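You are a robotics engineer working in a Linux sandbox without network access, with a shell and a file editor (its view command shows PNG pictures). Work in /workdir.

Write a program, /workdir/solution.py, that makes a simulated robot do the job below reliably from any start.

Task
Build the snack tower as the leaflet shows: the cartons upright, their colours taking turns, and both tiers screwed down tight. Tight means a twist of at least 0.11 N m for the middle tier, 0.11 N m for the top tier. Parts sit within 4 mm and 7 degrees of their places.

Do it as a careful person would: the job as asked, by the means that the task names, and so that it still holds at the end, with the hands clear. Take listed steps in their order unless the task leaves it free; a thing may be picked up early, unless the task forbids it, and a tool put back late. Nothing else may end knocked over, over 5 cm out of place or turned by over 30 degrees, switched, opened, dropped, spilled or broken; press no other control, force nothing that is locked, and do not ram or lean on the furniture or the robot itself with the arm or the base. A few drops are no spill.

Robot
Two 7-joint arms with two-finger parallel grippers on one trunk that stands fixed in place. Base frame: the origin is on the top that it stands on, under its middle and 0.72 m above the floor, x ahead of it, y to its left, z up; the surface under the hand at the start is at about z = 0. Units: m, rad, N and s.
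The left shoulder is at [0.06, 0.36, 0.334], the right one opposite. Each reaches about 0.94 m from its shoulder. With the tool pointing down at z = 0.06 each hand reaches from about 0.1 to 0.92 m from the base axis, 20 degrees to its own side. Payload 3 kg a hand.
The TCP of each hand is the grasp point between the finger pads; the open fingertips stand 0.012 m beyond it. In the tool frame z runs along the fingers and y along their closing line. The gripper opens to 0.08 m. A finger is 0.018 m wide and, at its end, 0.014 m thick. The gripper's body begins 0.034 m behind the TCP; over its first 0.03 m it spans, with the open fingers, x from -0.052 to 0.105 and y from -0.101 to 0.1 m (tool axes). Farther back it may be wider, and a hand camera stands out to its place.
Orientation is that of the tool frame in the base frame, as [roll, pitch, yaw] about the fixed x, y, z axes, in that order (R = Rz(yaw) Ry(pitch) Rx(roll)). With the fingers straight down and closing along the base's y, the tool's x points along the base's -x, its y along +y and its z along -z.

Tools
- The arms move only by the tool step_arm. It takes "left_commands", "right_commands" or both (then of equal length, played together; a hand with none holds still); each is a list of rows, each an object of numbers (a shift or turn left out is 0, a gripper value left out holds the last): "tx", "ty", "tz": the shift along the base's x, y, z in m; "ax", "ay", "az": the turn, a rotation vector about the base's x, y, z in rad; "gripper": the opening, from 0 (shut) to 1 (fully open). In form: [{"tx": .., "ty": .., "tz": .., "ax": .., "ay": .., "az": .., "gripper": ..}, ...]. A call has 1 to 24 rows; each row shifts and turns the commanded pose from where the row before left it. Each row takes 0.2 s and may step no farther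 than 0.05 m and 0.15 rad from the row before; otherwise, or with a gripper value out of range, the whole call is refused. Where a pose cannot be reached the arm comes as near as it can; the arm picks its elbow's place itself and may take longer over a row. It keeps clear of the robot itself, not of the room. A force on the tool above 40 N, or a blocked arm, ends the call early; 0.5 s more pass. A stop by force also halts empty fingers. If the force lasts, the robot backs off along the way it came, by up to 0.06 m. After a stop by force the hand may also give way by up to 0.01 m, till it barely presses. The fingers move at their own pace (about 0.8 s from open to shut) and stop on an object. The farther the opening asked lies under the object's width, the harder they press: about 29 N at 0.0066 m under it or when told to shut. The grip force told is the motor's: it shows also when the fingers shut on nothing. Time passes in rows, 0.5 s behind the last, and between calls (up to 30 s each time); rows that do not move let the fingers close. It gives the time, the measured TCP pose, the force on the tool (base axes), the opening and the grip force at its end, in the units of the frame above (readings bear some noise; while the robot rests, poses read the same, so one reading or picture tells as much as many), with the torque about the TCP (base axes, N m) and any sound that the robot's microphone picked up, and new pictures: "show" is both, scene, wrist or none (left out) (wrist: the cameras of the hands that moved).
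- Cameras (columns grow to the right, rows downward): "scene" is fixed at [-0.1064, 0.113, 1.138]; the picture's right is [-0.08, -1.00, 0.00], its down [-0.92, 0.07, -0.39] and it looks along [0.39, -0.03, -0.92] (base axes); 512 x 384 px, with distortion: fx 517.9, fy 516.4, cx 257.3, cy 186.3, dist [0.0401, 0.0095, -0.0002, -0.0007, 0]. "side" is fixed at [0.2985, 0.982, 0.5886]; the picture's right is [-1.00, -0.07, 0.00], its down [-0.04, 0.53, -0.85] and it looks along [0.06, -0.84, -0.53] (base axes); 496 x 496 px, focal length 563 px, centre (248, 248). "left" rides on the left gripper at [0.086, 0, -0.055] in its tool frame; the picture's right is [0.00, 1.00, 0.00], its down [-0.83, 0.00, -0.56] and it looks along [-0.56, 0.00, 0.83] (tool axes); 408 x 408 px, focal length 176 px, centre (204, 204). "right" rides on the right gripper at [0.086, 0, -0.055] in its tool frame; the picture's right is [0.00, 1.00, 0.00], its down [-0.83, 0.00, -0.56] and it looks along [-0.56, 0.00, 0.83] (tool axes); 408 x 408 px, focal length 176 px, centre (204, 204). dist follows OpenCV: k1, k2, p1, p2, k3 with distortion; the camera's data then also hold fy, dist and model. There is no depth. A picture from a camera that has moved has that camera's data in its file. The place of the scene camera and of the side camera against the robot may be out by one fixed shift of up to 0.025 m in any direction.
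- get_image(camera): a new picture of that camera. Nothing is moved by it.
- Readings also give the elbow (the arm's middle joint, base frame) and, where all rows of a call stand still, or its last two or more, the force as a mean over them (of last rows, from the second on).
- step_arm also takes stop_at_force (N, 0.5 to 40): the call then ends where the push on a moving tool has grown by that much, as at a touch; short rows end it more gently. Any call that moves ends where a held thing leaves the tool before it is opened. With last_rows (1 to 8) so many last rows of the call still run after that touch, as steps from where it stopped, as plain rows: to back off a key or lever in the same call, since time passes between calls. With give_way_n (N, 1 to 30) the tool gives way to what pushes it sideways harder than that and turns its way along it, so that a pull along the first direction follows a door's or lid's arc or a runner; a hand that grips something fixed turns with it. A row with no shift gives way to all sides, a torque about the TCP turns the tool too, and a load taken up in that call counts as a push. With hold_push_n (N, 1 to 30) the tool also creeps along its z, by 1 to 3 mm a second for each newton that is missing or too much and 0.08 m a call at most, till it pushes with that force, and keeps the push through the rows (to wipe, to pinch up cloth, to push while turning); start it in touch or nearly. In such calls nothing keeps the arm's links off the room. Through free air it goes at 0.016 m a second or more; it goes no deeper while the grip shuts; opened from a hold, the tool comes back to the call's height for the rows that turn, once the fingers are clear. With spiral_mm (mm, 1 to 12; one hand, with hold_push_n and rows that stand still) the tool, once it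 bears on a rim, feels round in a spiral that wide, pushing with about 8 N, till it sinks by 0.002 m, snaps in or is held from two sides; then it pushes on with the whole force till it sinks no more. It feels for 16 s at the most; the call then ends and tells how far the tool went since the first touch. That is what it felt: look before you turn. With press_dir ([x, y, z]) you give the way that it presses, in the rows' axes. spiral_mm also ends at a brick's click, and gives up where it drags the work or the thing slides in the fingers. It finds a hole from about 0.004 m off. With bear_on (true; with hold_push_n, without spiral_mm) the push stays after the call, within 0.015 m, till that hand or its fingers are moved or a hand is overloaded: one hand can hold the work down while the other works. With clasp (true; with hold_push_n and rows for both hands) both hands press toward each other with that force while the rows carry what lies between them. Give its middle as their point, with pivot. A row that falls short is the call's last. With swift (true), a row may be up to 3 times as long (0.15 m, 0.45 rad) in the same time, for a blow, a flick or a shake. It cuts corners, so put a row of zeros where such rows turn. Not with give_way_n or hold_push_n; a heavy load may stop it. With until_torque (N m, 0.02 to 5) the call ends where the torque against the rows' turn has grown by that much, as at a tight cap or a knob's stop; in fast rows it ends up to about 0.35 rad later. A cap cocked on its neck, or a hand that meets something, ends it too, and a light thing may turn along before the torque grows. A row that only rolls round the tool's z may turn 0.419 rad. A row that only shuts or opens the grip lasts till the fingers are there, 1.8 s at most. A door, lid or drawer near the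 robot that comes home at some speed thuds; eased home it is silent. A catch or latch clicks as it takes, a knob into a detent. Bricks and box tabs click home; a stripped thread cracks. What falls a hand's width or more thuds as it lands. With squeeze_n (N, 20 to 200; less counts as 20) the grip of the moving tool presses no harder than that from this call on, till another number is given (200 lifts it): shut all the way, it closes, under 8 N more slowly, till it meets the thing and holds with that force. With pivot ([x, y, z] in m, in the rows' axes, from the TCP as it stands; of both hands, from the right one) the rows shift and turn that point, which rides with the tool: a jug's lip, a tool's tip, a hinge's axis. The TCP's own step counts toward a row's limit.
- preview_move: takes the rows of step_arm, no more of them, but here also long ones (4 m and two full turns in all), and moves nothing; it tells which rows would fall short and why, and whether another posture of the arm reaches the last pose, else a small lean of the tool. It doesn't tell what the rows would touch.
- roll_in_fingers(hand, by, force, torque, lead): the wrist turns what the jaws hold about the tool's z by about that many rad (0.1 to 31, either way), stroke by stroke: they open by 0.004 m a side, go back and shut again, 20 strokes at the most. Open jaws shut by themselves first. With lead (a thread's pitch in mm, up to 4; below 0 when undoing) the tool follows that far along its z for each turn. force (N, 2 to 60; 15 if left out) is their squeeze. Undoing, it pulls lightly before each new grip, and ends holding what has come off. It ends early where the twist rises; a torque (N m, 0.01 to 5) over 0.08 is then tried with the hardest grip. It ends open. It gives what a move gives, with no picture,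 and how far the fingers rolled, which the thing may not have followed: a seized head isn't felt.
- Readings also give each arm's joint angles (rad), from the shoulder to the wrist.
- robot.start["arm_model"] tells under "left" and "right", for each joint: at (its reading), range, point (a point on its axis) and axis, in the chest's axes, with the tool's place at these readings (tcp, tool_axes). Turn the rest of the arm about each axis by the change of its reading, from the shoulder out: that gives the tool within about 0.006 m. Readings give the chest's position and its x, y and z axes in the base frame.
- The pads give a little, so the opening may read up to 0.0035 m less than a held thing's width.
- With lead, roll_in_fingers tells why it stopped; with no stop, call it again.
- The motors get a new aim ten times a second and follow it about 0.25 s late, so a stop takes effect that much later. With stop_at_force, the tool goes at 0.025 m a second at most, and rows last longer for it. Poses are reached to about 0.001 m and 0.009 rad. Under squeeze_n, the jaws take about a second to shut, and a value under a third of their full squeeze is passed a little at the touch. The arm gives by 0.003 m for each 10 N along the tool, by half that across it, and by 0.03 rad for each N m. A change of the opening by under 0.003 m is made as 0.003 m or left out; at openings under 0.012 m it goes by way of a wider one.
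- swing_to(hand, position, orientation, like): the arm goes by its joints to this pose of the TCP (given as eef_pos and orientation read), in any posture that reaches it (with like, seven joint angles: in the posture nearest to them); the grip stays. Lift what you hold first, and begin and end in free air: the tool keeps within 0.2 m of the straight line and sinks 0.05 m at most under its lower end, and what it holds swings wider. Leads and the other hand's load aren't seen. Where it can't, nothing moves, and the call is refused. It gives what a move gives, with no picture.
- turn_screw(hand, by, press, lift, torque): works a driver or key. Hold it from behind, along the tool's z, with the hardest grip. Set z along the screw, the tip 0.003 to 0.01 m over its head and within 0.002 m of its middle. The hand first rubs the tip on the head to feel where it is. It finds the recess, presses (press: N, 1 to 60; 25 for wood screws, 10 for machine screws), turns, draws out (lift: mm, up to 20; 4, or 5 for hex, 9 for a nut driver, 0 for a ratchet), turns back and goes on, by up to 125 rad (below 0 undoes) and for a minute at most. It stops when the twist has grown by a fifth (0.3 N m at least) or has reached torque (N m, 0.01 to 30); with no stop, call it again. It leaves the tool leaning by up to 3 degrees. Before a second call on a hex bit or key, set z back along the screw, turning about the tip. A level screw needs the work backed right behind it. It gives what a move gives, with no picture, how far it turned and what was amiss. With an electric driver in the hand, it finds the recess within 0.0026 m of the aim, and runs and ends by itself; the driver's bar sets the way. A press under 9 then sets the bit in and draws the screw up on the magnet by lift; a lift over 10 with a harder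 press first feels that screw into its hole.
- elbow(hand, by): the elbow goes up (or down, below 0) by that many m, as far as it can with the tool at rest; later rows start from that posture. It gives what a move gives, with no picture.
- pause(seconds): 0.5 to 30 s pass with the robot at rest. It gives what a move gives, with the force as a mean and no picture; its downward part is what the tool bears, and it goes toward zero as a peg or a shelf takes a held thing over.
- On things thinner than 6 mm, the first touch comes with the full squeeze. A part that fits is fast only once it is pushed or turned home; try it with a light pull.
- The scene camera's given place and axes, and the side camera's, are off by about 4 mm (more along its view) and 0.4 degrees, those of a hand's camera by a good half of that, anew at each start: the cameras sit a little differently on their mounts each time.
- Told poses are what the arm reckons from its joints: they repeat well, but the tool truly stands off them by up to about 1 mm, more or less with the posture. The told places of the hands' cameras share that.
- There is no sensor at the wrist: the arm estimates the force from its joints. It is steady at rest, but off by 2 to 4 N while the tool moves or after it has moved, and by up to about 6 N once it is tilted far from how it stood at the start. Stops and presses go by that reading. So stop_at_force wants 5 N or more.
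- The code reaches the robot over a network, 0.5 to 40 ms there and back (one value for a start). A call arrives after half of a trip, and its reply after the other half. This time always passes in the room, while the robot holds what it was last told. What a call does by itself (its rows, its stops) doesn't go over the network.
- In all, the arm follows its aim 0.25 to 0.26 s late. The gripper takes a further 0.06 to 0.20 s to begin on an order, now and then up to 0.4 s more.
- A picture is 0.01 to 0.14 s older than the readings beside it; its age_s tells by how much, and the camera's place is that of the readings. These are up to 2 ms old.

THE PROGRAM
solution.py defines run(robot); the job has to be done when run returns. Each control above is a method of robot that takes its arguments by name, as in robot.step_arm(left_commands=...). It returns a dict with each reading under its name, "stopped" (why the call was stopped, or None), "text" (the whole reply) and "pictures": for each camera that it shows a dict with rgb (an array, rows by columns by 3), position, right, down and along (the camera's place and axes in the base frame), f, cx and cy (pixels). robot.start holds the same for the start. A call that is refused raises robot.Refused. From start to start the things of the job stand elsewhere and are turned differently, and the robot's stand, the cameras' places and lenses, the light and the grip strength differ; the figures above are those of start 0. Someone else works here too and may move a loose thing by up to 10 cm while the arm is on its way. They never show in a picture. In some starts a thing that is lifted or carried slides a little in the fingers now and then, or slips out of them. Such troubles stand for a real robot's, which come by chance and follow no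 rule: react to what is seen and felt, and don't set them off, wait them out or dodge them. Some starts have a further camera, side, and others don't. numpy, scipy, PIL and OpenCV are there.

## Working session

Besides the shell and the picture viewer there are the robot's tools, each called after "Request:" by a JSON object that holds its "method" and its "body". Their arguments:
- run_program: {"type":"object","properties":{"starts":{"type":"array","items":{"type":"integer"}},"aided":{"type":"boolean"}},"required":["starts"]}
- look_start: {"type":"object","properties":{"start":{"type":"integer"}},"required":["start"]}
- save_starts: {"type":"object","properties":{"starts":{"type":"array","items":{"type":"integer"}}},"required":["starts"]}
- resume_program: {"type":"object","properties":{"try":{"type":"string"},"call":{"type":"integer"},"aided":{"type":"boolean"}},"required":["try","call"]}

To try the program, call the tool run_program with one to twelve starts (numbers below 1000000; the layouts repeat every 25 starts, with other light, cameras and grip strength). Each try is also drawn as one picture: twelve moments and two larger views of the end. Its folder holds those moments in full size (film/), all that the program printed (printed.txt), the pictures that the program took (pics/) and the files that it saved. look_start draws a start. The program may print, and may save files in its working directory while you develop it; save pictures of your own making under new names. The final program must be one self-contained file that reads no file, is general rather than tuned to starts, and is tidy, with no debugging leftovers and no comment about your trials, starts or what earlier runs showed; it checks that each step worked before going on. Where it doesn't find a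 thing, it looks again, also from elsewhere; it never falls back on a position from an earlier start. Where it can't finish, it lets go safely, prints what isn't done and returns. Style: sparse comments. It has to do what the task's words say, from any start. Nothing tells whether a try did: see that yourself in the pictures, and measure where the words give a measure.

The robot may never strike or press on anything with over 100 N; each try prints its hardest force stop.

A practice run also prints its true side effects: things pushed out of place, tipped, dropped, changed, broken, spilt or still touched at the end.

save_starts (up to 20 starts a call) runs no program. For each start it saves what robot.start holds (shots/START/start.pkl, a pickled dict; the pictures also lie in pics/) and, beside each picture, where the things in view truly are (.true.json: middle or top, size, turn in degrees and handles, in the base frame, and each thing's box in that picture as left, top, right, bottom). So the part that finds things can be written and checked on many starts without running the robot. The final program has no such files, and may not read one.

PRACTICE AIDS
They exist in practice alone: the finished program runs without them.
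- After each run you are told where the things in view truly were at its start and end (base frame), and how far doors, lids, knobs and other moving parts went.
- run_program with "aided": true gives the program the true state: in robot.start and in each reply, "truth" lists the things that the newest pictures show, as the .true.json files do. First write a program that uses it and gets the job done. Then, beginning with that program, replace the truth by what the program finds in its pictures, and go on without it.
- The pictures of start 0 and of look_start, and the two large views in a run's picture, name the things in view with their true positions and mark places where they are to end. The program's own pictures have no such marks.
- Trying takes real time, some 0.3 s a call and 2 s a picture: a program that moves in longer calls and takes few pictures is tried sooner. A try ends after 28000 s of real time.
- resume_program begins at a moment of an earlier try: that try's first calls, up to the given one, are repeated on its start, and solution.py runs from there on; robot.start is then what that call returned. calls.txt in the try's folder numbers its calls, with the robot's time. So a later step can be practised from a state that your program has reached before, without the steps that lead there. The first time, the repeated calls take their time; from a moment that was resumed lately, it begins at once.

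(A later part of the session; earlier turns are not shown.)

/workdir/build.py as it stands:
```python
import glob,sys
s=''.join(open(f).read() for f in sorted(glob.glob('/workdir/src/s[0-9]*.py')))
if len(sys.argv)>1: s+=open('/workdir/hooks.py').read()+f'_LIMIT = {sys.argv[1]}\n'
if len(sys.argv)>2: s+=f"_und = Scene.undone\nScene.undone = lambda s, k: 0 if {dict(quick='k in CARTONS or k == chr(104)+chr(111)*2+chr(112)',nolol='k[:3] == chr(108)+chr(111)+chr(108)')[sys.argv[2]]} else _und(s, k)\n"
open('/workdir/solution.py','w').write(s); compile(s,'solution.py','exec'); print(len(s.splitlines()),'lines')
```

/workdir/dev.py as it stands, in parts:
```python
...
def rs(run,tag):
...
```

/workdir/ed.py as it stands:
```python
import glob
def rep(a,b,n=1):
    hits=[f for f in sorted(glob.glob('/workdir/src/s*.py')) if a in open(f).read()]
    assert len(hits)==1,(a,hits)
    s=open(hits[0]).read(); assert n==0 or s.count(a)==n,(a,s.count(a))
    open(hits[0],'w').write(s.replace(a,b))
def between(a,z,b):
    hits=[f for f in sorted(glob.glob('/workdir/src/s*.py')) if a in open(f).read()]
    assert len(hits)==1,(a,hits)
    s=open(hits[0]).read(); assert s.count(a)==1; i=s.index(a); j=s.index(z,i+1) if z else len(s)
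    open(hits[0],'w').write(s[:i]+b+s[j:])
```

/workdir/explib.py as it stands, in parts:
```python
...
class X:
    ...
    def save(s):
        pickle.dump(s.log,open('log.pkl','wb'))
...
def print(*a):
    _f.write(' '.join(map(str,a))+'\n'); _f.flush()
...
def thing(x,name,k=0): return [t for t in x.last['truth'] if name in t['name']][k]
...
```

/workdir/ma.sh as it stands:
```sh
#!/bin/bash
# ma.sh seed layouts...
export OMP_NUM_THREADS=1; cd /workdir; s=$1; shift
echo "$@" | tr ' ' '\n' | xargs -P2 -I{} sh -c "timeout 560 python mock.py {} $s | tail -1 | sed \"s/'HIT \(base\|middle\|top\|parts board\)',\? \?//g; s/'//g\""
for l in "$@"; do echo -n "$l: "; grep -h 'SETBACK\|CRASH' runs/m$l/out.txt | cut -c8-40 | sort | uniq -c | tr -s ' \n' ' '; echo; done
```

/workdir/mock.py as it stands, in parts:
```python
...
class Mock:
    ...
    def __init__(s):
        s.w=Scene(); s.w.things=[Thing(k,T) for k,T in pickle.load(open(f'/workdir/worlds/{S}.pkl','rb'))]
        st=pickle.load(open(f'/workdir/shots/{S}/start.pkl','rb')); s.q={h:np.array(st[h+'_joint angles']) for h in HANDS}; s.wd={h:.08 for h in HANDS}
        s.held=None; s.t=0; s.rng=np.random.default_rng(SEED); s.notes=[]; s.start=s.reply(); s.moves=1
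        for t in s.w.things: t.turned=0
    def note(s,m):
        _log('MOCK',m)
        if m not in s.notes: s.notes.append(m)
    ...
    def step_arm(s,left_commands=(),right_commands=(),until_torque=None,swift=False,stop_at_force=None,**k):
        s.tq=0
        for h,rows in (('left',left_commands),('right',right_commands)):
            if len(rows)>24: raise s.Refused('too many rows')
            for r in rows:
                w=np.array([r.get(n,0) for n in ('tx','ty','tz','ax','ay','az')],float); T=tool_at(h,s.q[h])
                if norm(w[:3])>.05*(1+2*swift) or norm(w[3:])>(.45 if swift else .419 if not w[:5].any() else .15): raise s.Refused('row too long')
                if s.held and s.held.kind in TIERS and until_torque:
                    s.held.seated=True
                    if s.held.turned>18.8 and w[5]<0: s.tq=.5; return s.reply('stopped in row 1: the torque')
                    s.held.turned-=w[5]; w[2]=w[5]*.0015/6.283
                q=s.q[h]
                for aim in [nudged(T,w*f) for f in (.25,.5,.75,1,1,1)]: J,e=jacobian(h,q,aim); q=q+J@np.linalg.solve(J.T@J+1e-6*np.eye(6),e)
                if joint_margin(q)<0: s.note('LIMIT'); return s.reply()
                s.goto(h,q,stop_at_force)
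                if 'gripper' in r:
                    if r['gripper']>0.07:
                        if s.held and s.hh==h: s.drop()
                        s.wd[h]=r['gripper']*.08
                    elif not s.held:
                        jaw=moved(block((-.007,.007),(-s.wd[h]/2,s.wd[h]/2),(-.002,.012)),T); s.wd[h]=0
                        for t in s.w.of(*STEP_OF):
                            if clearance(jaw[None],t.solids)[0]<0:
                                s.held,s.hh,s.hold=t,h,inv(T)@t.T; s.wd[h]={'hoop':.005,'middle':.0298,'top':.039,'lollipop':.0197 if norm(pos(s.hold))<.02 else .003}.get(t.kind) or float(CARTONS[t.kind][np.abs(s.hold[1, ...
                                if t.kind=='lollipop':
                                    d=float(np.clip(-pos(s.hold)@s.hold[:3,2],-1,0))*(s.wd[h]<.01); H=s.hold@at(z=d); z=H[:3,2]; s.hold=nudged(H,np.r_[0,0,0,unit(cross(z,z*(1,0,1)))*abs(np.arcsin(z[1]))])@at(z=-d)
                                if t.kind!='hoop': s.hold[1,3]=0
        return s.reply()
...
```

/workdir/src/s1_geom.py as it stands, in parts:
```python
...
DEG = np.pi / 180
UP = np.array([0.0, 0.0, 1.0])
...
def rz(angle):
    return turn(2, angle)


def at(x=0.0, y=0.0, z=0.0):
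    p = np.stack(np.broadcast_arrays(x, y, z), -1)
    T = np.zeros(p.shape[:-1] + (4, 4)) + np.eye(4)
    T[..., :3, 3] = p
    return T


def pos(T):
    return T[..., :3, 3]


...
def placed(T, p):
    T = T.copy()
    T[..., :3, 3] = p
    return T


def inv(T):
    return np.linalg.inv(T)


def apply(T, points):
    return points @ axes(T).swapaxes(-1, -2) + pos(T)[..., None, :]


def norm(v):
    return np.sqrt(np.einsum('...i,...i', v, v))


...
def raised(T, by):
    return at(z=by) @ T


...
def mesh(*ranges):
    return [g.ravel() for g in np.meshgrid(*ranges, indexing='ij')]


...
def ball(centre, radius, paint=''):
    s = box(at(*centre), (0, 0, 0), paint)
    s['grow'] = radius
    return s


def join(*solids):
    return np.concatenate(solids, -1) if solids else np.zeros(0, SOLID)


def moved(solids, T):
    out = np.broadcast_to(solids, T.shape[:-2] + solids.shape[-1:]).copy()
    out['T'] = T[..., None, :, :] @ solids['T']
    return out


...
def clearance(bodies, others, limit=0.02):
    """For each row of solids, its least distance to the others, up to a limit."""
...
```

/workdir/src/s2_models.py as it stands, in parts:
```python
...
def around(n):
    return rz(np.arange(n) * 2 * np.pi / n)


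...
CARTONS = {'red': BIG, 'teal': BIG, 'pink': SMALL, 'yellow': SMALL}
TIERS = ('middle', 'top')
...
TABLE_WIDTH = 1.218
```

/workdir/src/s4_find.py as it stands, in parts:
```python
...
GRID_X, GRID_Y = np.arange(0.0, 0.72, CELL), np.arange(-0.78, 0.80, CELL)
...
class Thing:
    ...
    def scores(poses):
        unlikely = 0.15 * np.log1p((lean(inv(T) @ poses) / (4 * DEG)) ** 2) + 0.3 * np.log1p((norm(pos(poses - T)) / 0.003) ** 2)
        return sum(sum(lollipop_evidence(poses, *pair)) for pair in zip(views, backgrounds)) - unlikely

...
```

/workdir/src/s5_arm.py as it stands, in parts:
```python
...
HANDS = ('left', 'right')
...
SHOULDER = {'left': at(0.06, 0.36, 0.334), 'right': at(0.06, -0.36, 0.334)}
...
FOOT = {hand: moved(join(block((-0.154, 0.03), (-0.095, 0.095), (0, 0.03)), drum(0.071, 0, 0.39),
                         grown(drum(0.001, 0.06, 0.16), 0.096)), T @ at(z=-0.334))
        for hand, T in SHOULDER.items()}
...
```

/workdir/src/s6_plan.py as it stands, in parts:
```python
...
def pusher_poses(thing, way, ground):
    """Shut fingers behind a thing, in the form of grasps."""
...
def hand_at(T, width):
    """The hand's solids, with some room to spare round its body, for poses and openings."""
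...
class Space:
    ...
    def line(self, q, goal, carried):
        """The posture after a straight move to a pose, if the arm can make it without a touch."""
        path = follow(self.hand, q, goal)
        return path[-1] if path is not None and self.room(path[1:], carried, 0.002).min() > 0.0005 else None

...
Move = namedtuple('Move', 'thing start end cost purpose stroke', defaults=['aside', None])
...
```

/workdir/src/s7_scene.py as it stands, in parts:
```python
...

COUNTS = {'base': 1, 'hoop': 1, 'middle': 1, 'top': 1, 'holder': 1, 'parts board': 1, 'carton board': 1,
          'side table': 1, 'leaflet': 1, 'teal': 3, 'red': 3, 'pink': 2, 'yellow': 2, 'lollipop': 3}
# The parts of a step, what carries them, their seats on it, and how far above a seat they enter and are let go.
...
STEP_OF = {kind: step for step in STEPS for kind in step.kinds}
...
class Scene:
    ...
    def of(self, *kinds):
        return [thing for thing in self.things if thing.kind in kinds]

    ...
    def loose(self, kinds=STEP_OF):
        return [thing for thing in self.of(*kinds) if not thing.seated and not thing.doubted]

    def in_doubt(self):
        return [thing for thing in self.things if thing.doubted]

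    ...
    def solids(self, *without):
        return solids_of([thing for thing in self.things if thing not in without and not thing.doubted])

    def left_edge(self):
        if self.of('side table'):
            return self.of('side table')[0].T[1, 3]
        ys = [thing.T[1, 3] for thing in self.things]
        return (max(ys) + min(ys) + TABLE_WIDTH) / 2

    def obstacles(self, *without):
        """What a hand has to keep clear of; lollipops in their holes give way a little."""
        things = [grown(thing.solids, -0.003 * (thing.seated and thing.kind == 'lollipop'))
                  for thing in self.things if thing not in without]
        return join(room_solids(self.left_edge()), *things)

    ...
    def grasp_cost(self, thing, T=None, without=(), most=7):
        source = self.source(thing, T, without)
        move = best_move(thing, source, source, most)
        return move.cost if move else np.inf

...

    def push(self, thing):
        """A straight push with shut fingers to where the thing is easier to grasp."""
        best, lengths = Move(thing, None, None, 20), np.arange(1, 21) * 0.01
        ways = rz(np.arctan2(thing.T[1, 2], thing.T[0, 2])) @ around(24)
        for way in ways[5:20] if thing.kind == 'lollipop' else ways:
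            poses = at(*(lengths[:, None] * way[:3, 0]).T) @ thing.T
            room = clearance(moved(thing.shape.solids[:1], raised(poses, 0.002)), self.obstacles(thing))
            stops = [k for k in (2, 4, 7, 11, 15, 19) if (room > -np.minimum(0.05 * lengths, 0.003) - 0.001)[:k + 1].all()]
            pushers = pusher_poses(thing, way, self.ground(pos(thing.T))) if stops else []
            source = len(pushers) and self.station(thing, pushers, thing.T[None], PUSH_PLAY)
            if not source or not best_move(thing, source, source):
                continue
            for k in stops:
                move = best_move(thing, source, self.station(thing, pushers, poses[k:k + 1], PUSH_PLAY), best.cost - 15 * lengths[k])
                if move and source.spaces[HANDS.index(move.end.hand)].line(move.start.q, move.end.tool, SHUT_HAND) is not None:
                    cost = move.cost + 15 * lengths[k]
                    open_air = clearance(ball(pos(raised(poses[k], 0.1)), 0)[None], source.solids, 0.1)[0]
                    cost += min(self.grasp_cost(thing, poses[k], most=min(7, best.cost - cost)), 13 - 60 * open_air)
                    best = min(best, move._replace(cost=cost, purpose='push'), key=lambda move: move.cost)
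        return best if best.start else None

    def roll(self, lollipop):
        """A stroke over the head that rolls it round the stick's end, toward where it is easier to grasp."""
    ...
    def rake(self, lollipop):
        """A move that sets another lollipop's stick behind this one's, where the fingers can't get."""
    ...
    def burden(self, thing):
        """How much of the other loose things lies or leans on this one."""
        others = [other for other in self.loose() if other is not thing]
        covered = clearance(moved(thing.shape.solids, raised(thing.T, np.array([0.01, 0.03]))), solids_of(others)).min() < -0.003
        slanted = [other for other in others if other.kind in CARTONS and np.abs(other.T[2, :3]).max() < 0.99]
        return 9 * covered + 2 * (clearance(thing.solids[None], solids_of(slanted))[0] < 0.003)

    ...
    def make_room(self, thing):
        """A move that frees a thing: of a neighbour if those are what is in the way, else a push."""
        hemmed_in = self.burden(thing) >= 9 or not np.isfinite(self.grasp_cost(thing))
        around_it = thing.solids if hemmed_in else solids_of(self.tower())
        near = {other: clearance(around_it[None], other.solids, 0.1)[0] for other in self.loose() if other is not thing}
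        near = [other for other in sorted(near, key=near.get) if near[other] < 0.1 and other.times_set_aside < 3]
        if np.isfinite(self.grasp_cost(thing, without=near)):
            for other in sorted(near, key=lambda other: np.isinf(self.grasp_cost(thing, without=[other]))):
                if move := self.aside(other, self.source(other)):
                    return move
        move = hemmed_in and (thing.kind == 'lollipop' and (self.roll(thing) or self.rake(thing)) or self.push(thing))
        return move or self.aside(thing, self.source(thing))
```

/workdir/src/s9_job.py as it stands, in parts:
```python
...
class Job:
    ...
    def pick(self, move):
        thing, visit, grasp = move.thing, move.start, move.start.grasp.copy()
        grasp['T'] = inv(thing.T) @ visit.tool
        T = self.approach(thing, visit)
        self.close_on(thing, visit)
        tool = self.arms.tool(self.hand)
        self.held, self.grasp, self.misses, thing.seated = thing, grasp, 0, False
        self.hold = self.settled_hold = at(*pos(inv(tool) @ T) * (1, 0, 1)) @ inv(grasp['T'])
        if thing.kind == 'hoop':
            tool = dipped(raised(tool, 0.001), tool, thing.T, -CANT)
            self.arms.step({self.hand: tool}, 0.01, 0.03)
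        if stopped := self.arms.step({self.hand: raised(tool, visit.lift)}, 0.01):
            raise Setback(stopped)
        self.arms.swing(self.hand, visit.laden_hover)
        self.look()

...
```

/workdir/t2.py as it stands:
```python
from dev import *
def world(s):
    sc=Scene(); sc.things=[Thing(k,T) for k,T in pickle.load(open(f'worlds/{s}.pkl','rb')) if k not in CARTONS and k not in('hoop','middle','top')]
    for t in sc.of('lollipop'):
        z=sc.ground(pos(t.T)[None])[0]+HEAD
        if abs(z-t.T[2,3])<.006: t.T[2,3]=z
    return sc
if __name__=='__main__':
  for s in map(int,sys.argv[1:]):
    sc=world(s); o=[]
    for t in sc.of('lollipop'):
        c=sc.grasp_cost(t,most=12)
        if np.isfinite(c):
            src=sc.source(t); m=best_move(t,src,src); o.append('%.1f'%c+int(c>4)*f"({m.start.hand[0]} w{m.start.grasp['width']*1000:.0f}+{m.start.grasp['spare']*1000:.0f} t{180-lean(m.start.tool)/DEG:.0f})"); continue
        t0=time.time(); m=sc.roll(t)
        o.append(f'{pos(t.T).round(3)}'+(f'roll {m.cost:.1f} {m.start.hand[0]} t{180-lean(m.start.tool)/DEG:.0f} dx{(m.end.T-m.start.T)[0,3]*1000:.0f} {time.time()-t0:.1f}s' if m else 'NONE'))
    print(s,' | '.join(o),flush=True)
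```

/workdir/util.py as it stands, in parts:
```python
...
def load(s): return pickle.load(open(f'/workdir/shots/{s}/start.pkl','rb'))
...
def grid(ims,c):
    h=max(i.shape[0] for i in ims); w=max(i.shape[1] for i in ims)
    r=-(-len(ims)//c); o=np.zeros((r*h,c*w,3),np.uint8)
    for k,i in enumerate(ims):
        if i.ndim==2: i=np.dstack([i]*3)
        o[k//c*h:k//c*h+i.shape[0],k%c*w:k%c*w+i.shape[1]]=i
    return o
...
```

```bash
cd /workdir && export OMP_NUM_THREADS=1 && python - <<'E'
from ed import *
rep("""        self.held, self.grasp, self.misses, thing.seated = thing, grasp, 0, False
""","""        self.held, self.grasp, self.misses = thing, grasp, 0
""")
rep("""        grasp['T'] = inv(thing.T) @ visit.tool
""","""        grasp['T'], thing.seated = inv(thing.T) @ visit.tool, False
""")
rep("""        move = hemmed_in and (thing.kind == 'lollipop' and (self.roll(thing) or self.rake(thing)) or self.push(thing))""","""        rolls = thing.kind == 'lollipop' and thing.T[2, 3] < 0.04
        move = hemmed_in and (rolls and (self.roll(thing) or self.rake(thing)) or self.push(thing))""")
s=open('mock.py').read()
s=s.replace("""        for t in s.w.things:
            if t is not s.held and (c""","""        for t in s.w.things:
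            if s.held and t is not s.held and t.kind==s.held.kind=='lollipop' and not t.seated and pushing and clearance(s.held.solids[None],t.solids)[0]<.002: t.T=at(*pos(T-was)*(1,1,0))@t.T
            if t is not s.held and (c""")
s=s.replace("""s.held,s.hh,s.hold=t,h,inv(T)@t.T;""","""t.seated&=t.kind in TIERS; s.held,s.hh,s.hold=t,h,inv(T)@t.T;""")
open('mock.py','w').write(s)
E
./ma.sh 0 15 21;  grep -h 'MOVE\|PUT\|SETBACK\|FOUND' runs/m15/out.txt | tail -14 | cut -c1-170
```

```text
21 0 left: [hoop, middle, top, red, red, red, pink, pink, yellow, yellow, lollipop, lollipop, lollipop] turned [0, 0] calls 85 setbacks 0 aside 1 push 0 [] 32s
15 0 left: [hoop, middle, top, red, pink, pink, yellow, yellow, lollipop, lollipop, lollipop] turned [0, 0] calls 172 setbacks 0 aside 2 push 5 [] 48s
15: 
21: 
MOVE push red[0.479 0.314 0.011] lean 90 -> [0.484 0.343 0.011] lean 90 left cost 10.3 w0 tilt 0/0 [1.7s] real 35
MOVE aside yellow[0.448 0.55  0.032] lean 18 -> [0.58  0.569 0.028] lean 0 left cost 0.3 w17 tilt 8/10 [3.2s] real 39
 PUT aside yellow[0.449 0.551 0.148] lean 18 -> [0.58  0.569 0.028] lean 0 left cost 0.4 w17 tilt 10 [0.1s]
MOVE aside red[0.424 0.592 0.012] lean 89 -> [0.22  0.589 0.044] lean 0 left cost 2.3 w48 tilt 19/70 [0.4s] real 41
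 PUT aside red[0.424 0.592 0.128] lean 89 -> [0.22  0.589 0.044] lean 0 left cost 1.7 w48 tilt 70 [0.1s]
MOVE seat red[0.22  0.589 0.044] lean 0 -> [0.375 0.114 0.064] lean 0 left cost 0.3 w22 tilt 20/20 [0.1s] real 42
 PUT seat red[0.221 0.59  0.16 ] lean 1 -> [0.375 0.114 0.064] lean 0 left cost 0.1 w22 tilt 20 [0.0s]
MOVE None [0.5s] real 44
 FOUND [0.3s] red[0.48 0.35 0.01] q0.89 missing {}
MOVE None [0.3s] real 46
 FOUND [0.3s] red[0.48 0.35 0.01] q0.90 missing {}
MOVE None [0.3s] real 47
 FOUND [0.3s] red[0.48 0.35 0.01] q0.91 missing {}
MOVE None [0.3s] real 48
```

```bash
cd /workdir && export OMP_NUM_THREADS=1 && grep -h 'MOVE\|SETBACK\|FOUND\|CRASH' runs/m21/out.txt | cut -c1-150 | tail -11; grep -h 'MOVE' runs/m15/out.txt | head -10 | cut -c1-150;  cat >> dev.py <<'E'
def plan_view(sc,k=600):
    im=np.full((int(.72*k),int(1.4*k),3),255,np.uint8); P=lambda p:np.stack([(.75-p[...,1])*k,(.72-p[...,0])*k],-1).astype(np.int32)
    C=dict(red=(200,0,0),teal=(0,130,130),pink=(255,100,200),yellow=(220,190,0),lollipop=(255,100,0),hoop=(120,0,180))
    for h in HANDS: cv2.circle(im,tuple(P(pos(SHOULDER[h]))),int(.097*k),(0,0,0))
    for y in (sc.left_edge(),sc.left_edge()-TABLE_WIDTH): cv2.line(im,tuple(P(np.array([0,y]))),tuple(P(np.array([.72,y]))),(0,0,0))
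    for t in sorted(sc.things,key=lambda t:t.T[2,3]):
        if t.kind in('leaflet','side table'): continue
        for o in t.solids:
            pts=apply(o['T'],(np.stack(mesh(*[[-1,1]]*3),1) if not o['round'] else np.vstack([around(16)[:,:3,0]+UP,around(16)[:,:3,0]-UP]))*(o['half']+o['grow']))
            cv2.polylines(im,[cv2.convexHull(P(pts))],True,C.get(t.kind,(150,150,150)),1+(t.kind in C))
        if t.kind in CARTONS: cv2.arrowedLine(im,tuple(P(pos(t.T))),tuple(P(pos(t.T@at(z=.035)))),C[t.kind],tipLength=.3)
    return im
E
python - <<'E'
from dev import *
save('a',grid([plan_view(rs(r,'end'))[:,:560] for r in ('m15','m21')],2))
E
```

```text
MOVE seat teal[0.327 0.289 0.051] lean 0 -> [0.369 0.067 0.064] lean 0 left cost 0.3 w22 tilt 20/20 [0.2s] real 16
MOVE seat teal[0.255 0.376 0.052] lean 0 -> [0.279 0.123 0.064] lean 0 right cost 0.7 w48 tilt 20/20 [0.1s] real 18
MOVE aside yellow[0.227 0.252 0.035] lean 0 -> [ 0.34  -0.557  0.028] lean 0 right cost 1.0 w17 tilt 20/20 [1.2s] real 21
MOVE seat teal[0.199 0.34  0.017] lean 86 -> [0.276 0.018 0.064] lean 0 left cost 1.2 w48 tilt 46/40 [0.1s] real 22
MOVE None [0.8s] real 25
 FOUND [0.9s] red[0.31 0.56 0.01] q0.95 red[0.42 0.49 0.05] q0.93 red[0.15 0.45 0.02] q0.90 missing {}
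MOVE None [0.7s] real 27
 FOUND [0.9s] red[0.31 0.56 0.01] q0.95 red[0.42 0.49 0.05] q0.94 red[0.15 0.45 0.02] q0.90 missing {}
MOVE None [0.8s] real 29
 FOUND [0.9s] red[0.31 0.56 0.01] q0.95 red[0.42 0.49 0.05] q0.93 red[0.15 0.45 0.02] q0.90 missing {}
MOVE None [0.7s] real 32
MOVE seat red[0.417 0.316 0.052] lean 0 -> [0.307 0.033 0.064] lean 0 left cost 0.1 w22 tilt 10/10 [0.5s] real 15
MOVE seat teal[0.315 0.274 0.051] lean 0 -> [0.328 0.153 0.064] lean 0 right cost 0.2 w48 tilt 10/10 [0.5s] real 17
MOVE seat teal[0.304 0.369 0.051] lean 0 -> [0.26  0.072 0.064] lean 0 left cost 0.4 w22 tilt 30/30 [0.4s] real 19
MOVE seat teal[0.251 0.508 0.051] lean 1 -> [0.364 0.054 0.064] lean 0 left cost 0.7 w22 tilt 30/30 [0.4s] real 21
MOVE push red[0.482 0.332 0.011] lean 90 -> [0.474 0.283 0.011] lean 90 left cost 10.9 w0 tilt 20/20 [1.2s] real 24
MOVE push red[0.473 0.283 0.011] lean 90 -> [0.476 0.253 0.011] lean 90 left cost 9.2 w0 tilt 0/0 [2.1s] real 27
MOVE push red[0.476 0.254 0.011] lean 90 -> [0.474 0.284 0.011] lean 90 left cost 9.0 w0 tilt 0/0 [2.2s] real 30
MOVE push red[0.474 0.283 0.011] lean 90 -> [0.479 0.312 0.011] lean 90 left cost 9.7 w0 tilt 20/20 [2.1s] real 33
MOVE push red[0.479 0.314 0.011] lean 90 -> [0.484 0.343 0.011] lean 90 left cost 10.3 w0 tilt 0/0 [1.7s] real 35
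MOVE aside yellow[0.448 0.55  0.032] lean 18 -> [0.58  0.569 0.028] lean 0 left cost 0.3 w17 tilt 8/10 [3.2s] real 39
```

View /workdir/v/a.png

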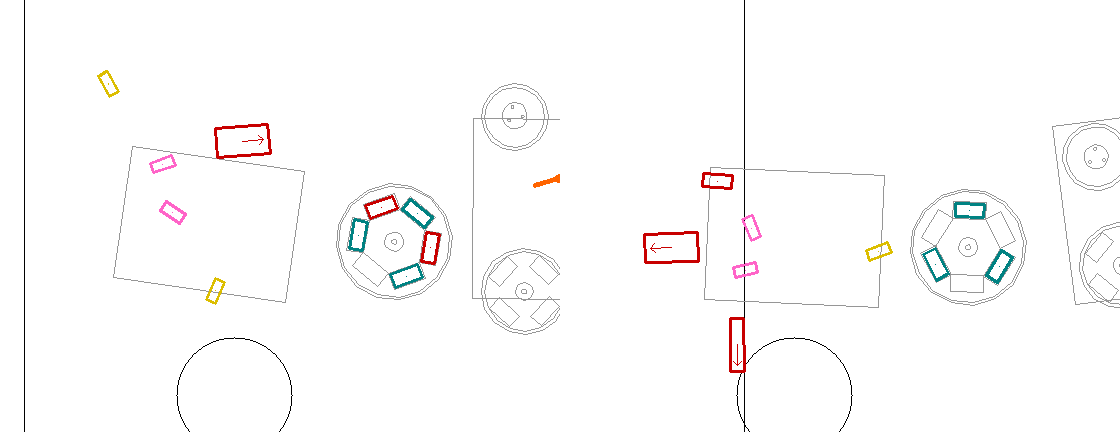

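```bash
cd /workdir && export OMP_NUM_THREADS=1 && sed -n '/^def outline_matches/,/^def find_hoop/p' src/s4_find.py; grep -n "side table\|TABLE_WIDTH =" -A1 src/s2*.py; python - <<'E'
from why import *
sc=rs('m15','end'); t=sc.loose(['red'])+sc.in_doubt(); t=t[0]; print(t.T,sc.grasp_cost(t),sc.burden(t),[(x.kind,pos(x.T).round(3)) for x in sc.of('leaflet','side table')])
print([k for k,T in pickle.load(open('worlds/21.pkl','rb')) if k not in STEP_OF])
E
grep -h FOUND runs/m21/out.txt | grep -o 'side table\[[^q]*q....'; grep -h FOUND runs/02[27]_*/out.txt | grep -o 'side table\[[^q]*q....' | tr '\n' ' '
```

```text
def outline_matches(kind, views, others, height, yaws, owners=(0,), count=3, least_y=-1):
    """Level poses at which the upper edges of some of a shape's solids show up best."""
    shape = SHAPES[kind]
    e = shape.edges[np.isin(shape.edges['owner'], owners) & ((shape.edges['a'] + shape.edges['b'])[:, 2] > 0.9)]
    e = e[dot(e['a'], e['p']) > 0] if kind == 'hoop' else e
    e = e[::max(1, len(e) // 48)]
    ways = around(16)[:, :2, 0]
    steps, seen = np.zeros((8, len(GRID_X), len(GRID_Y)), np.float32), 0.7
    for view in views:
        tone = np.log(view.rgb + 10) @ np.float32(TONES[shape.solids['paint'][owners[0]]])
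        valid = np.float32(unblocked(view) & ~cover(view, others))
        tone, valid = cv2.split(on_plane(view, np.dstack([tone, valid]), height + e['p'][0, 2]))
        valid = cv2.erode(np.float32(valid > 0.99), np.ones((3, 3)))
        slope = [cv2.Sobel(tone, cv2.CV_32F, 1 - k, k) * valid / 3 for k in (1, 0)]
        steps += np.clip(-np.tensordot(np.float32(ways[:8]), slope, 1), -1, 1)
        seen = seen + valid
    pad = int(shape.radius / CELL) + 2
    steps = np.pad(np.concatenate([steps, -steps]) / seen, ((0, 0), (pad, pad), (pad, pad)))
    scores = np.zeros((len(yaws), len(GRID_X), len(GRID_Y)), np.float32)
    for score, yaw in zip(scores, yaws):
        cells = np.round(apply(rz(yaw), e['p']) / CELL).astype(int) + pad
        for (i, j, _), k in zip(cells, (apply(rz(yaw), e['a'] + e['b'])[:, :2] @ ways.T).argmax(1)):
            score += steps[k, i:i + len(GRID_X), j:j + len(GRID_Y)]
    scores[..., GRID_Y < least_y], poses = -1e9, []
    for _ in range(count):
        k, i, j = np.unravel_index(scores.argmax(), scores.shape)
        poses.append(at(GRID_X[i], GRID_Y[j], height) @ rz(yaws[k]))
        scores[:, max(i - 5, 0):i + 6, max(j - 5, 0):j + 6] = -1e9
    return poses


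def best_fit(kind, poses, views, others, windows=(4, 2.5, 1.5), weight=LOOSE, count=5):
    things = []
    for T in poses:
        near = views if SHAPES[kind].radius > 0.15 else best_views(views, pos(T), count)
        things.append(Thing(kind, *fit_pose(SHAPES[kind], T, near, others, windows, weight=weight), near))
    return max(things, key=lambda thing: thing.quality)


def mean_tone(views, paint, points, apart_from=join()):
    total, count = 0.0, 1e-6
    for view in views:
        pixels = view.project(points)[0]
        valid = view.shows(pixels) & (lookup(np.float32(cover(view, apart_from)), pixels) == 0)
        total = total + np.log(lookup(view.rgb, pixels) + 10) @ TONES[paint] * valid
        count = count + valid
    return total / count + np.zeros(points.shape[:-1])


def with_best_heading(thing):
    """The pose turned so that the pockets, holes or bow lie where the views show them."""
    if thing.kind == 'hoop':
        paint, wall = 'purple', thing.solids[:-1]
        marks = np.stack(mesh(np.linspace(-0.024, 0.024, 13), [-0.086, -0.091], [0.011, 0.016]), 1)
    else:
        paint, wall, e = 'brown', join(), thing.shape.edges
        e = e[(thing.shape.solids['paint'][e['owner']] == paint) & ((e['a'] + e['b'])[:, 2] > 0.9)]
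        marks = e['p'] - 0.001 * (e['a'] + e['b'])
    poses = thing.T @ around(180)
    scores = mean_tone(thing.views, paint, apply(poses, marks), wall).mean(1)
    return thing.T if thing.kind == 'hoop' and scores.max() < 0.6 else poses[scores.argmax()]


def fit_round(kind, T, views, others, weight):
    thing = Thing(kind, T, views=best_views(views, pos(T), 5))
    for windows in ((4, 2.5), (2.5, 1.5, 1.5)):
        thing = best_fit(kind, [with_best_heading(thing)], views, others, windows, weight)
    return thing


def find_round(kind, views, others):
    found, standing = [], others[others['T'][:, 2, 3] > 0.6 * BOARD]
    for T in outline_matches(kind, views, standing, 0 if kind == 'base' else BOARD, [0], range(24 if kind == 'hoop' else 1)):
        found.append(fit_round(kind, T, views, others, LEVEL if kind == 'base' else NEARLY_LEVEL))
        if found[-1].quality > 0.6:
            break
    return max(found, key=lambda thing: thing.quality)


def find_straight(kind, views, others):
    if kind == 'holder':
        poses = outline_matches(kind, views, others, BOARD, np.arange(-30, 31, 2) * DEG, (1, 2, 3), 8)
        return best_fit(kind, poses, views, others, weight=LEVEL)
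    if kind == 'side table':
        poses = outline_matches(kind, views, others, 0, [0], least_y=0.4)
    else:
        poses = outline_matches(kind, views, others, 0, np.arange(-21, 22, 1.5) * DEG)
    return best_fit(kind, poses, views, others, (9, 5, 2.5), LEVEL)


def paint_masks(view):
    hue, saturation, value = cv2.split(cv2.cvtColor(view.rgb, cv2.COLOR_RGB2HSV))
    return {paint: ((hue - low) % 360 < high - low) & (saturation > least) & (value * saturation > 20)
            for paint, (low, high, least) in HUES.items()}


def paint_volume(paint, views, others, height):
    """On a grid over the table: positive where all views show this paint, negative where one looks through."""
    heights = np.arange(0, height, CELL)
    images, rough = [], 0
    for view in views:
        masks = paint_masks(view)
        own = cv2.morphologyEx(np.uint8(masks[paint]), cv2.MORPH_CLOSE, np.ones((5, 5)))
        own[cover(view, grown(others[others['paint'] == paint], 0.002))] = 0
        unsure = np.uint8(np.any(list(masks.values()), 0) | cover(view, others[others['paint'] == 'beige']))
        for contour in cv2.findContours(own, cv2.RETR_EXTERNAL, cv2.CHAIN_APPROX_SIMPLE)[0]:
            cv2.fillPoly(own, [contour], 1)
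            cv2.fillConvexPoly(unsure, cv2.convexHull(contour), 1)
        unsure = cv2.morphologyEx(unsure, cv2.MORPH_CLOSE, np.ones((9, 9))) | cv2.dilate(own, np.ones((5, 5)))
        images.append(np.float32(np.dstack([own, (1 - own) * (1 - 0.9 * unsure)]) * unblocked(view)[..., None]))
        rough = rough + np.array([on_plane(view, images[-1], z, GRID_X[::2], GRID_Y[::2]) for z in heights[3::3]])
    likely = np.argwhere((rough[..., 0] > 1.5) & (rough[..., 0] > 2 * rough[..., 1]))[:, 1:] * 2
    if not len(likely):
        return np.zeros((1, 1, 1), np.float32), np.zeros(3)
    low, high = np.maximum(likely.min(0) - 16, 0), likely.max(0) + 16
    xs, ys = GRID_X[low[0]:high[0]], GRID_Y[low[1]:high[1]]
    votes = np.stack([sum(on_plane(view, image, z, xs, ys) for view, image in zip(views, images)) for z in heights], 2)
    volume = np.maximum((votes[..., 0] - 3 * votes[..., 1] - 0.7) / (votes.sum(-1) + 1), -0.6)
    return volume, np.array([xs[0], ys[0], 0])


def in_volume(volume, corner, points):
    cells = np.round((points - corner) / CELL).astype(int)
    inside = ((cells >= 0) & (cells < volume.shape)).all(-1)
    return np.where(inside, volume[tuple(np.moveaxis(cells * inside[..., None], -1, 0))], -0.6)


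def carve(volume, corner, solids):
    cells = np.argwhere(volume > -0.3)
    points = cells * CELL + corner
    for k in range(len(solids)):
        inside = norm(nearest_in(solids[k:k + 1], points) - points) <= solids['grow'][k] + 1e-9
        volume[tuple(cells[inside].T)] = -0.3


def carton_guesses(size, volume, corner, seed, count=4):
    """Poses near a seed at which a box takes in most of the paint."""
    poses = np.array([rz(yaw) @ ry(tip) @ rz(roll) for tip in np.arange(0, 91, 15) * DEG
                      for yaw in np.linspace(0, 2 * np.pi, int(23 * np.sin(tip)) + 1, endpoint=False)
                      for roll in np.arange(0, 180, 15) * DEG if tip < 1.5 or yaw < 3.1])
    grid = np.stack(mesh([-0.4, 0, 0.4], [-0.33, 0.33], [-0.44, -0.15, 0.15, 0.44]), 1) * size
    moves = np.vstack([np.zeros(3), np.eye(3), -np.eye(3)])
    centres = np.tile(seed, (len(poses), 1))
    first = np.stack(mesh([-0.22, 0, 0.22], [0], np.linspace(-0.36, 0.36, 5)), 1) * size
    for shifts, keep in ((first, 500), (moves * 0.005, 300), (moves * 0.004, 200), (moves * 0.003, 100), (moves * 0.002, 100)):
        tried = centres[:, None] + apply(poses, shifts)
        scores = in_volume(volume, corner, tried[:, :, None] + apply(poses, grid)[:, None]).mean(2)
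        rise = np.abs(poses[:, None, 2, :3])
        scores += 0.06 * (rise.max(2) > 0.99) - np.clip(5 * np.abs(tried[..., 2] - rise @ size / 2 - 0.004), 0.02, 0.08)
        order = np.argsort(-scores.max(1))[:keep]
        poses, centres = poses[order], tried[order, scores[order].argmax(1)]
    guesses = []
    for T, score in zip(placed(poses, centres), scores.max(1)[order]):
        if score > 0 and all(np.abs(np.diag(axes(T).T @ axes(G))).min() < 0.93 or norm(pos(T) - pos(G)) > 0.012
                             for G in guesses[:count]):
            guesses.append(T)
    return guesses[:count]


def lollipop_guesses(head, views, leans, count=3):
    """Poses with the stick along the brightest lines that leave a head."""
    yaw, tip = mesh(np.arange(0, 360, 3) * DEG, leans)
    poses = at(*head) @ rz(yaw) @ ry(tip)
    sticks = apply(poses, -np.linspace(0.026, STICK - 0.004, 8)[:, None] * UP)
    scores = -9.0 * (sticks[:, -1, 2] < -0.005)
    for view in best_views(views, head, 5):
        aside = 0.0045 * unit(cross(poses[:, None, :3, 2], sticks - pos(view.T)))
        left, middle, right = mean_tone([view], 'white', np.stack([sticks - aside, sticks, sticks + aside]))
        scores += np.clip(middle - np.maximum(left, right), 0, 1).mean(1)
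    guesses = []
    for _ in range(count):
        guesses.append(poses[scores.argmax()])
        scores[poses[:, :3, 2] @ guesses[-1][:3, 2] > 0.95] = -1
    return guesses


def fit_lollipop(head, views, others, seats):
    """A lollipop with its head near a point: that rests on something, or else the stick stands in a hole or on the ground."""
    leans = np.array([40, 55, 63, 70, 76, 82, 89, 96, 104]) * DEG
    thing = best_fit('lollipop', lollipop_guesses(head, views, leans), views, others, (5, 3, 2))
    below, above = clearance(moved(thing.shape.solids[:1], raised(thing.T, np.array([-0.006, 0.007]))), others)
    if below > 0.001 and 0.027 < thing.T[2, 3]:
        leans = np.arccos(np.minimum((thing.T[2, 3] - np.linspace(0, 0.012, 5)) / STICK, 1))
        thing = best_fit('lollipop', lollipop_guesses(pos(thing.T), views, leans), views, others, (5, 3, 2))
        thing.quality *= 0.9 if pos(thing.T @ at(z=-STICK))[2] < 0.016 else 0.6
    thing.quality *= 1 if above > -0.002 else 0.6
    seated = [best_fit('lollipop', [T], views, others, (7, 4, 2), spread_of(0.003, 0.04))
              for T in seats if norm(pos(T) - head) < 0.02]
    return max([thing] + seated, key=lambda thing: thing.quality)


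def find_painted(kind, wanted, views, others, height, seats):
    """Up to so many cartons or lollipops of a kind, apart from those among the other solids."""
    volume, corner = paint_volume('orange' if kind == 'lollipop' else kind, views, others, height)
    carve(volume, corner, others[others['paint'] != 'brown'])
    found = []
    for _ in range(wanted + 5):
        smooth = ndimage.uniform_filter(volume, 4 if kind == 'lollipop' else 6, mode='constant')
        if smooth.max() < 0.05 or sum(thing.quality > 0.55 for thing in found) >= wanted:
            break
        seed = np.array(np.unravel_index(smooth.argmax(), smooth.shape)) * CELL + corner - CELL / 2
        taken, known, thing = ball(seed, 0.018), join(others, solids_of(found)), None
        if kind == 'lollipop':
            thing = fit_lollipop(seed, views, known, seats)
        elif guesses := carton_guesses(CARTONS[kind], volume, corner, seed):
            thing = best_fit(kind, guesses, views, known, (5, 3, 2))
        if thing:
            core = thing.shape.solids[0]
            inside = in_volume(volume, corner, apply(thing.T, sphere_points(60) * (0.9 * core['half'] + 0.5 * core['grow'])))
            thing.quality *= np.clip(0.6 + 1.3 * inside.mean(), 0, 1)
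            if thing.quality > 0.3 and clearance(thing.solids[None], solids_of(found))[0] > -0.004:
                found.append(thing)
                taken = join(ball(seed, 0.008), grown(thing.solids, 0.002))
        carve(volume, corner, taken)
    return sorted(found, key=lambda thing: -thing.quality)[:wanted]


def find_hoop(views, others, seats):
137:SHAPES['side table'] = Shape(block((-0.2, 0.2), (0, 0.5), (-0.001, 0), 'wood'), step=0.012)
138:SHAPES['side table'].edges = SHAPES['side table'].edges[SHAPES['side table'].edges['p'][:, 1] < 0.001]
139-SHAPES['leaflet'] = Shape(block((0, 0.02), (-0.21, 0.21), (-0.001, 0), 'paper'),
--
141:TABLE_WIDTH = 1.218
[[ 0.9963 -0.0188  0.0839  0.4848]
 [ 0.0839 -0.0013 -0.9965  0.3457]
 [ 0.0188  0.9998  0.0003  0.0108]
 [ 0.      0.      0.      1.    ]] inf 0 [('side table', array([ 0.405,  0.709, -0.   ])), ('leaflet', array([0.515, 0.221, 0.002]))]
['leaflet', 'base', 'holder', 'parts board', 'carton board', 'side table']
side table[ 0.04  0.44 -0.  ] q0.67
side table[0.39 0.71 0.  ] q0.61 side table[ 0.39  0.61 -0.  ] q0.73 side table[ 0.41  0.51 -0.  ] q0.68 side table[0.41 0.7  0.  ] q0.86 side table[ 0.38  0.61 -0.  ] q0.75 side table[ 0.33  0.61 -0.  ] q0.72 side table[ 0.43  0.65 -0.  ] q0.63 side table[ 0.34  0.51 -0.  ] q0.72 side table[ 0.38  0.6  -0.  ] q0.76 side table[0.4  0.71 0.  ] q0.52 side table[ 0.34  0.61 -0.  ] q0.79 side table[ 0.33  0.61 -0.  ] q0.83 
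```

```bash
cd /workdir && export OMP_NUM_THREADS=1 && python - <<'E'
from ed import *
rep("""    def push(self, thing):
        \"\"\"A straight push with shut fingers to where the thing is easier to grasp.\"\"\"
        best, lengths = Move(thing, None, None, 20), np.arange(1, 21) * 0.01
""","""    def way_to_room(self, thing):
        \"\"\"Places round a thing, and from each how far it would have to slide to where a hand fits over it.\"\"\"
        reach, solids = np.arange(-50, 51) * 0.005, join(self.obstacles(thing), *FOOT.values())
        shifts = at(*mesh(reach, reach))
        free = clearance(moved(thing.solids[:1], raised(shifts, 0.002)), solids, 0.001) > -0.003
        places, source = pos(shifts @ thing.T), self.source(thing)
        tools, grasps = (source.poses[:, None] @ source.grasps['T']).reshape(-1, 4, 4), np.tile(source.grasps, len(source.poses))
        tried = free & (np.arange(len(free)) % 8 == 0) & np.all([norm(places - pos(T)) > 0.39 for T in SHOULDER.values()], 0)
        left = np.full(len(free), 0.4)
        for k in np.argsort(grasps['cost'] + 100 * grasps['spare'] + 10 * tools[:, 2, 2] - 100 * tools[:, 2, 3])[:8]:
            hands = hand_at(shifts[tried] @ tools[k], np.full(tried.sum(), grasps['width'][k] + 0.008))
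            left[np.flatnonzero(tried)[clearance(hands, solids, 0.003) > 0.002]] = 0
        steps = -0.005 * np.hypot(*np.mgrid[-1:2, -1:2])
        for _ in range(80):
            left = np.where(free, ndimage.grey_erosion(left.reshape(len(reach), -1), structure=steps).ravel(), 0.4)
        return places[free], left[free]

    def push(self, thing):
        \"\"\"A straight push with shut fingers to where the thing is easier to grasp, or on the way there.\"\"\"
        best, lengths = Move(thing, None, None, 25), np.arange(1, 21) * 0.01
        places, left = self.way_to_room(thing)
""")
rep("""                    cost = move.cost + 15 * lengths[k]
                    open_air = clearance(ball(pos(raised(poses[k], 0.1)), 0)[None], source.solids, 0.1)[0]
                    cost += min(self.grasp_cost(thing, poses[k], most=min(7, best.cost - cost)), 13 - 60 * open_air)
""","""                    cost, further = move.cost + 15 * lengths[k], left[norm(places - pos(poses[k])).argmin()]
                    cost += min(self.grasp_cost(thing, poses[k], most=min(7, best.cost - cost)), 8 + 30 * further)
""")
E
python - <<'E'
from why import *
print([(s,pos(T).round(2).tolist()) for s in range(25) if os.path.exists(f'worlds/{s}.pkl') for k,T in pickle.load(open(f'worlds/{s}.pkl','rb')) if k=='side table'], GRID_X[[0,-1]],GRID_Y[[0,-1]])
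sc=rs('m15','end'); t=sc.loose(['red'])+sc.in_doubt(); t=t[0]; t.doubted=False
for _ in range(4):
    t0=time.time(); m=sc.push(t); print(pos(m.end.T),m.cost,time.time()-t0); t.T=m.end.T
    if np.isfinite(sc.grasp_cost(t)): print('ok',sc.grasp_cost(t)); break
E
```

```text
[(0, [0.34, 0.71, 0.0]), (1, [0.32, 0.51, -0.0]), (2, [0.32, 0.51, -0.0]), (3, [0.35, 0.66, -0.0]), (4, [0.38, 0.7, -0.0]), (5, [0.34, 0.61, -0.0]), (6, [0.41, 0.51, -0.0]), (7, [0.38, 0.51, -0.0]), (8, [0.32, 0.61, -0.0]), (9, [0.35, 0.61, -0.0]), (10, [0.34, 0.51, -0.0]), (11, [0.34, 0.61, 0.0]), (12, [0.41, 0.71, -0.0]), (13, [0.38, 0.71, -0.0]), (14, [0.36, 0.61, -0.0]), (15, [0.38, 0.71, -0.0]), (16, [0.37, 0.61, -0.0]), (17, [0.34, 0.61, -0.0]), (18, [0.36, 0.51, -0.0]), (19, [0.39, 0.66, -0.0]), (20, [0.34, 0.61, -0.0]), (21, [0.42, 0.65, -0.0]), (22, [0.41, 0.7, 0.0]), (23, [0.37, 0.71, -0.0]), (24, [0.38, 0.61, -0.0])] [0.    0.717] [-0.78   0.798]Traceback (most recent call last):
  File "<stdin>", line 5, in <module>
AttributeError: 'NoneType' object has no attribute 'end'
```

```bash
cd /workdir && export OMP_NUM_THREADS=1 && python - <<'E'
from ed import *
rep("count=3, least_y=-1):","count=3, least=(0, -1)):")
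rep("""    scores[..., GRID_Y < least_y], poses = -1e9, []""","""    scores[:, (GRID_X < least[0])[:, None] | (GRID_Y < least[1])], poses = -1e9, []""")
rep("least_y=0.4","least=(0.25, 0.45)")
rep("""COUNTS = {'base': 1, 'hoop': 1, 'middle': 1, 'top': 1, 'holder': 1, 'parts board': 1, 'carton board': 1,
          'side table': 1, 'leaflet': 1, 'teal': 3, 'red': 3, 'pink': 2, 'yellow': 2, 'lollipop': 3}""",
"""COUNTS = {'base': 1, 'hoop': 1, 'middle': 1, 'top': 1, 'holder': 1, 'parts board': 1, 'carton board': 1,
          'leaflet': 1, 'teal': 3, 'red': 3, 'pink': 2, 'yellow': 2, 'lollipop': 3, 'side table': 1}""")
between("""        ways = rz(np.arctan2(thing.T[1, 2], thing.T[0, 2])) @ around(24)""","""            pushers = pusher_poses(""","""        fans = (rz(np.arctan2(thing.T[1, 2], thing.T[0, 2])) @ around(24))[:, None] @ rz(np.array([0, 3, -3, 6, -6]) * DEG)
        for fan in fans[5:20] if thing.kind == 'lollipop' else fans:
            poses = placed(np.eye(4), fan[:, None, :3, 0] * lengths[:, None]) @ thing.T
            room = np.array([clearance(moved(thing.shape.solids[:1], raised(T, 0.002)), self.obstacles(thing)) for T in poses])
            runs = np.cumprod(room > -np.minimum(0.05 * lengths, 0.003) - 0.001, 1).sum(1)
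            way, poses, stops = fan[runs.argmax()], poses[runs.argmax()], [k for k in (2, 4, 7, 11, 15, 19) if k < runs.max()]
""")
E
grep -n "def placed" -A6 src/s1*.py; grep -n "^def clearance" -A28 src/s1*.py
```

```text
57:def placed(T, p):
58-    T = T.copy()
59-    T[..., :3, 3] = p
60-    return T
61-
62-
63-def inv(T):
194:def clearance(bodies, others, limit=0.02):
195-    """For each row of solids, its least distance to the others, up to a limit."""
196-    out = np.full(len(bodies), float(limit))
197-    flat = bodies.ravel()
198-    if len(flat) == 0 or len(others) == 0:
199-        return out
200-    centres, radii = pos(flat['T']), norm(flat['half']) + flat['grow']
201-    spans, middles = extent(others, np.eye(3)[None]) + limit, pos(others['T'])
202-    low, high = (centres - radii[:, None]).min(0), (centres + radii[:, None]).max(0)
203-    own = extent(flat, np.eye(3)[None])
204-    pairs = [(np.flatnonzero((np.abs(centres - middles[k]) < own + spans[k]).all(1)), k)
205-             for k in np.flatnonzero(((middles + spans > low) & (middles - spans < high)).all(1))]
206-    if not any(len(i) for i, _ in pairs):
207-        return out
208-    i, k = np.concatenate([i for i, _ in pairs]), np.concatenate([np.full(len(i), k) for i, k in pairs])
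209-    row = i // bodies.shape[1]
210-    apart = norm(centres[i] - nearest_in(others[k], centres[i])) - others['grow'][k]
211-    np.minimum.at(out, row, apart - (flat['half'].min(1) + flat['grow'])[i])
212-    unsure = (apart - radii[i] < out[row] - 1e-9) & (out[row] > -0.004)
213-    if unsure.any():
214-        np.minimum.at(out, row[unsure], gaps(flat[i[unsure]], others[k[unsure]]))
215-    return out
216-
217-
218-def ray_spans(origin, directions, s):
219-    """Where rays (rows) enter and leave solids (columns); entry > exit is a miss."""
220-    R, half = axes(s['T']), s['half'] + s['grow'][:, None]
221-    o = ((origin - pos(s['T']))[:, None] @ R)[:, 0]
222-    d = (directions @ R).swapaxes(0, 1) + 1e-12
```

```bash
cd /workdir && export OMP_NUM_THREADS=1 && python - <<'E'
from ed import *
rep("poses = placed(np.eye(4), fan[:, None, :3, 0] * lengths[:, None]) @ thing.T","poses = fan[:, None] @ at(lengths) @ inv(fan)[:, None] @ thing.T")
E
cat > t3.py <<'E'
from why import *
for p in ((.4848,.3457),(.482,.332)):
  sc=rs('m15','end'); t=sc.loose(['red'])+sc.in_doubt(); t=t[0]; t.doubted=False; t.T[:2,3]=p
  for _ in range(4):
    t0=time.time(); m=sc.push(t); print(pos(m.end.T),m.cost,time.time()-t0); t.T=m.end.T
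    if np.isfinite(sc.grasp_cost(t)): print('ok',sc.grasp_cost(t)); break
E
python t3.py
```

```text
[0.4854 0.3757 0.0108] 15.503382478900033 0.43184709548950195
[0.4821 0.2157 0.0108] 13.831787380823712 0.7318949699401855
[0.4989 0.0164 0.0108] 7.352229710860269 1.9461419582366943
ok 0.49139807775394406
[0.4537 0.1745 0.0108] 13.317624114337969 0.905994176864624
[0.4242 0.1798 0.0108] 2.419735335566802 2.3622941970825195
ok 0.4826896789379239
```

```bash
cd /workdir && export OMP_NUM_THREADS=1 && python build.py 4500 && rm -rf src_028 && cp -r src src_028 && (nohup ./ma.sh 0 $(seq 0 24) > ma0.txt 2>&1 &)
```

```text
2475 lines
```

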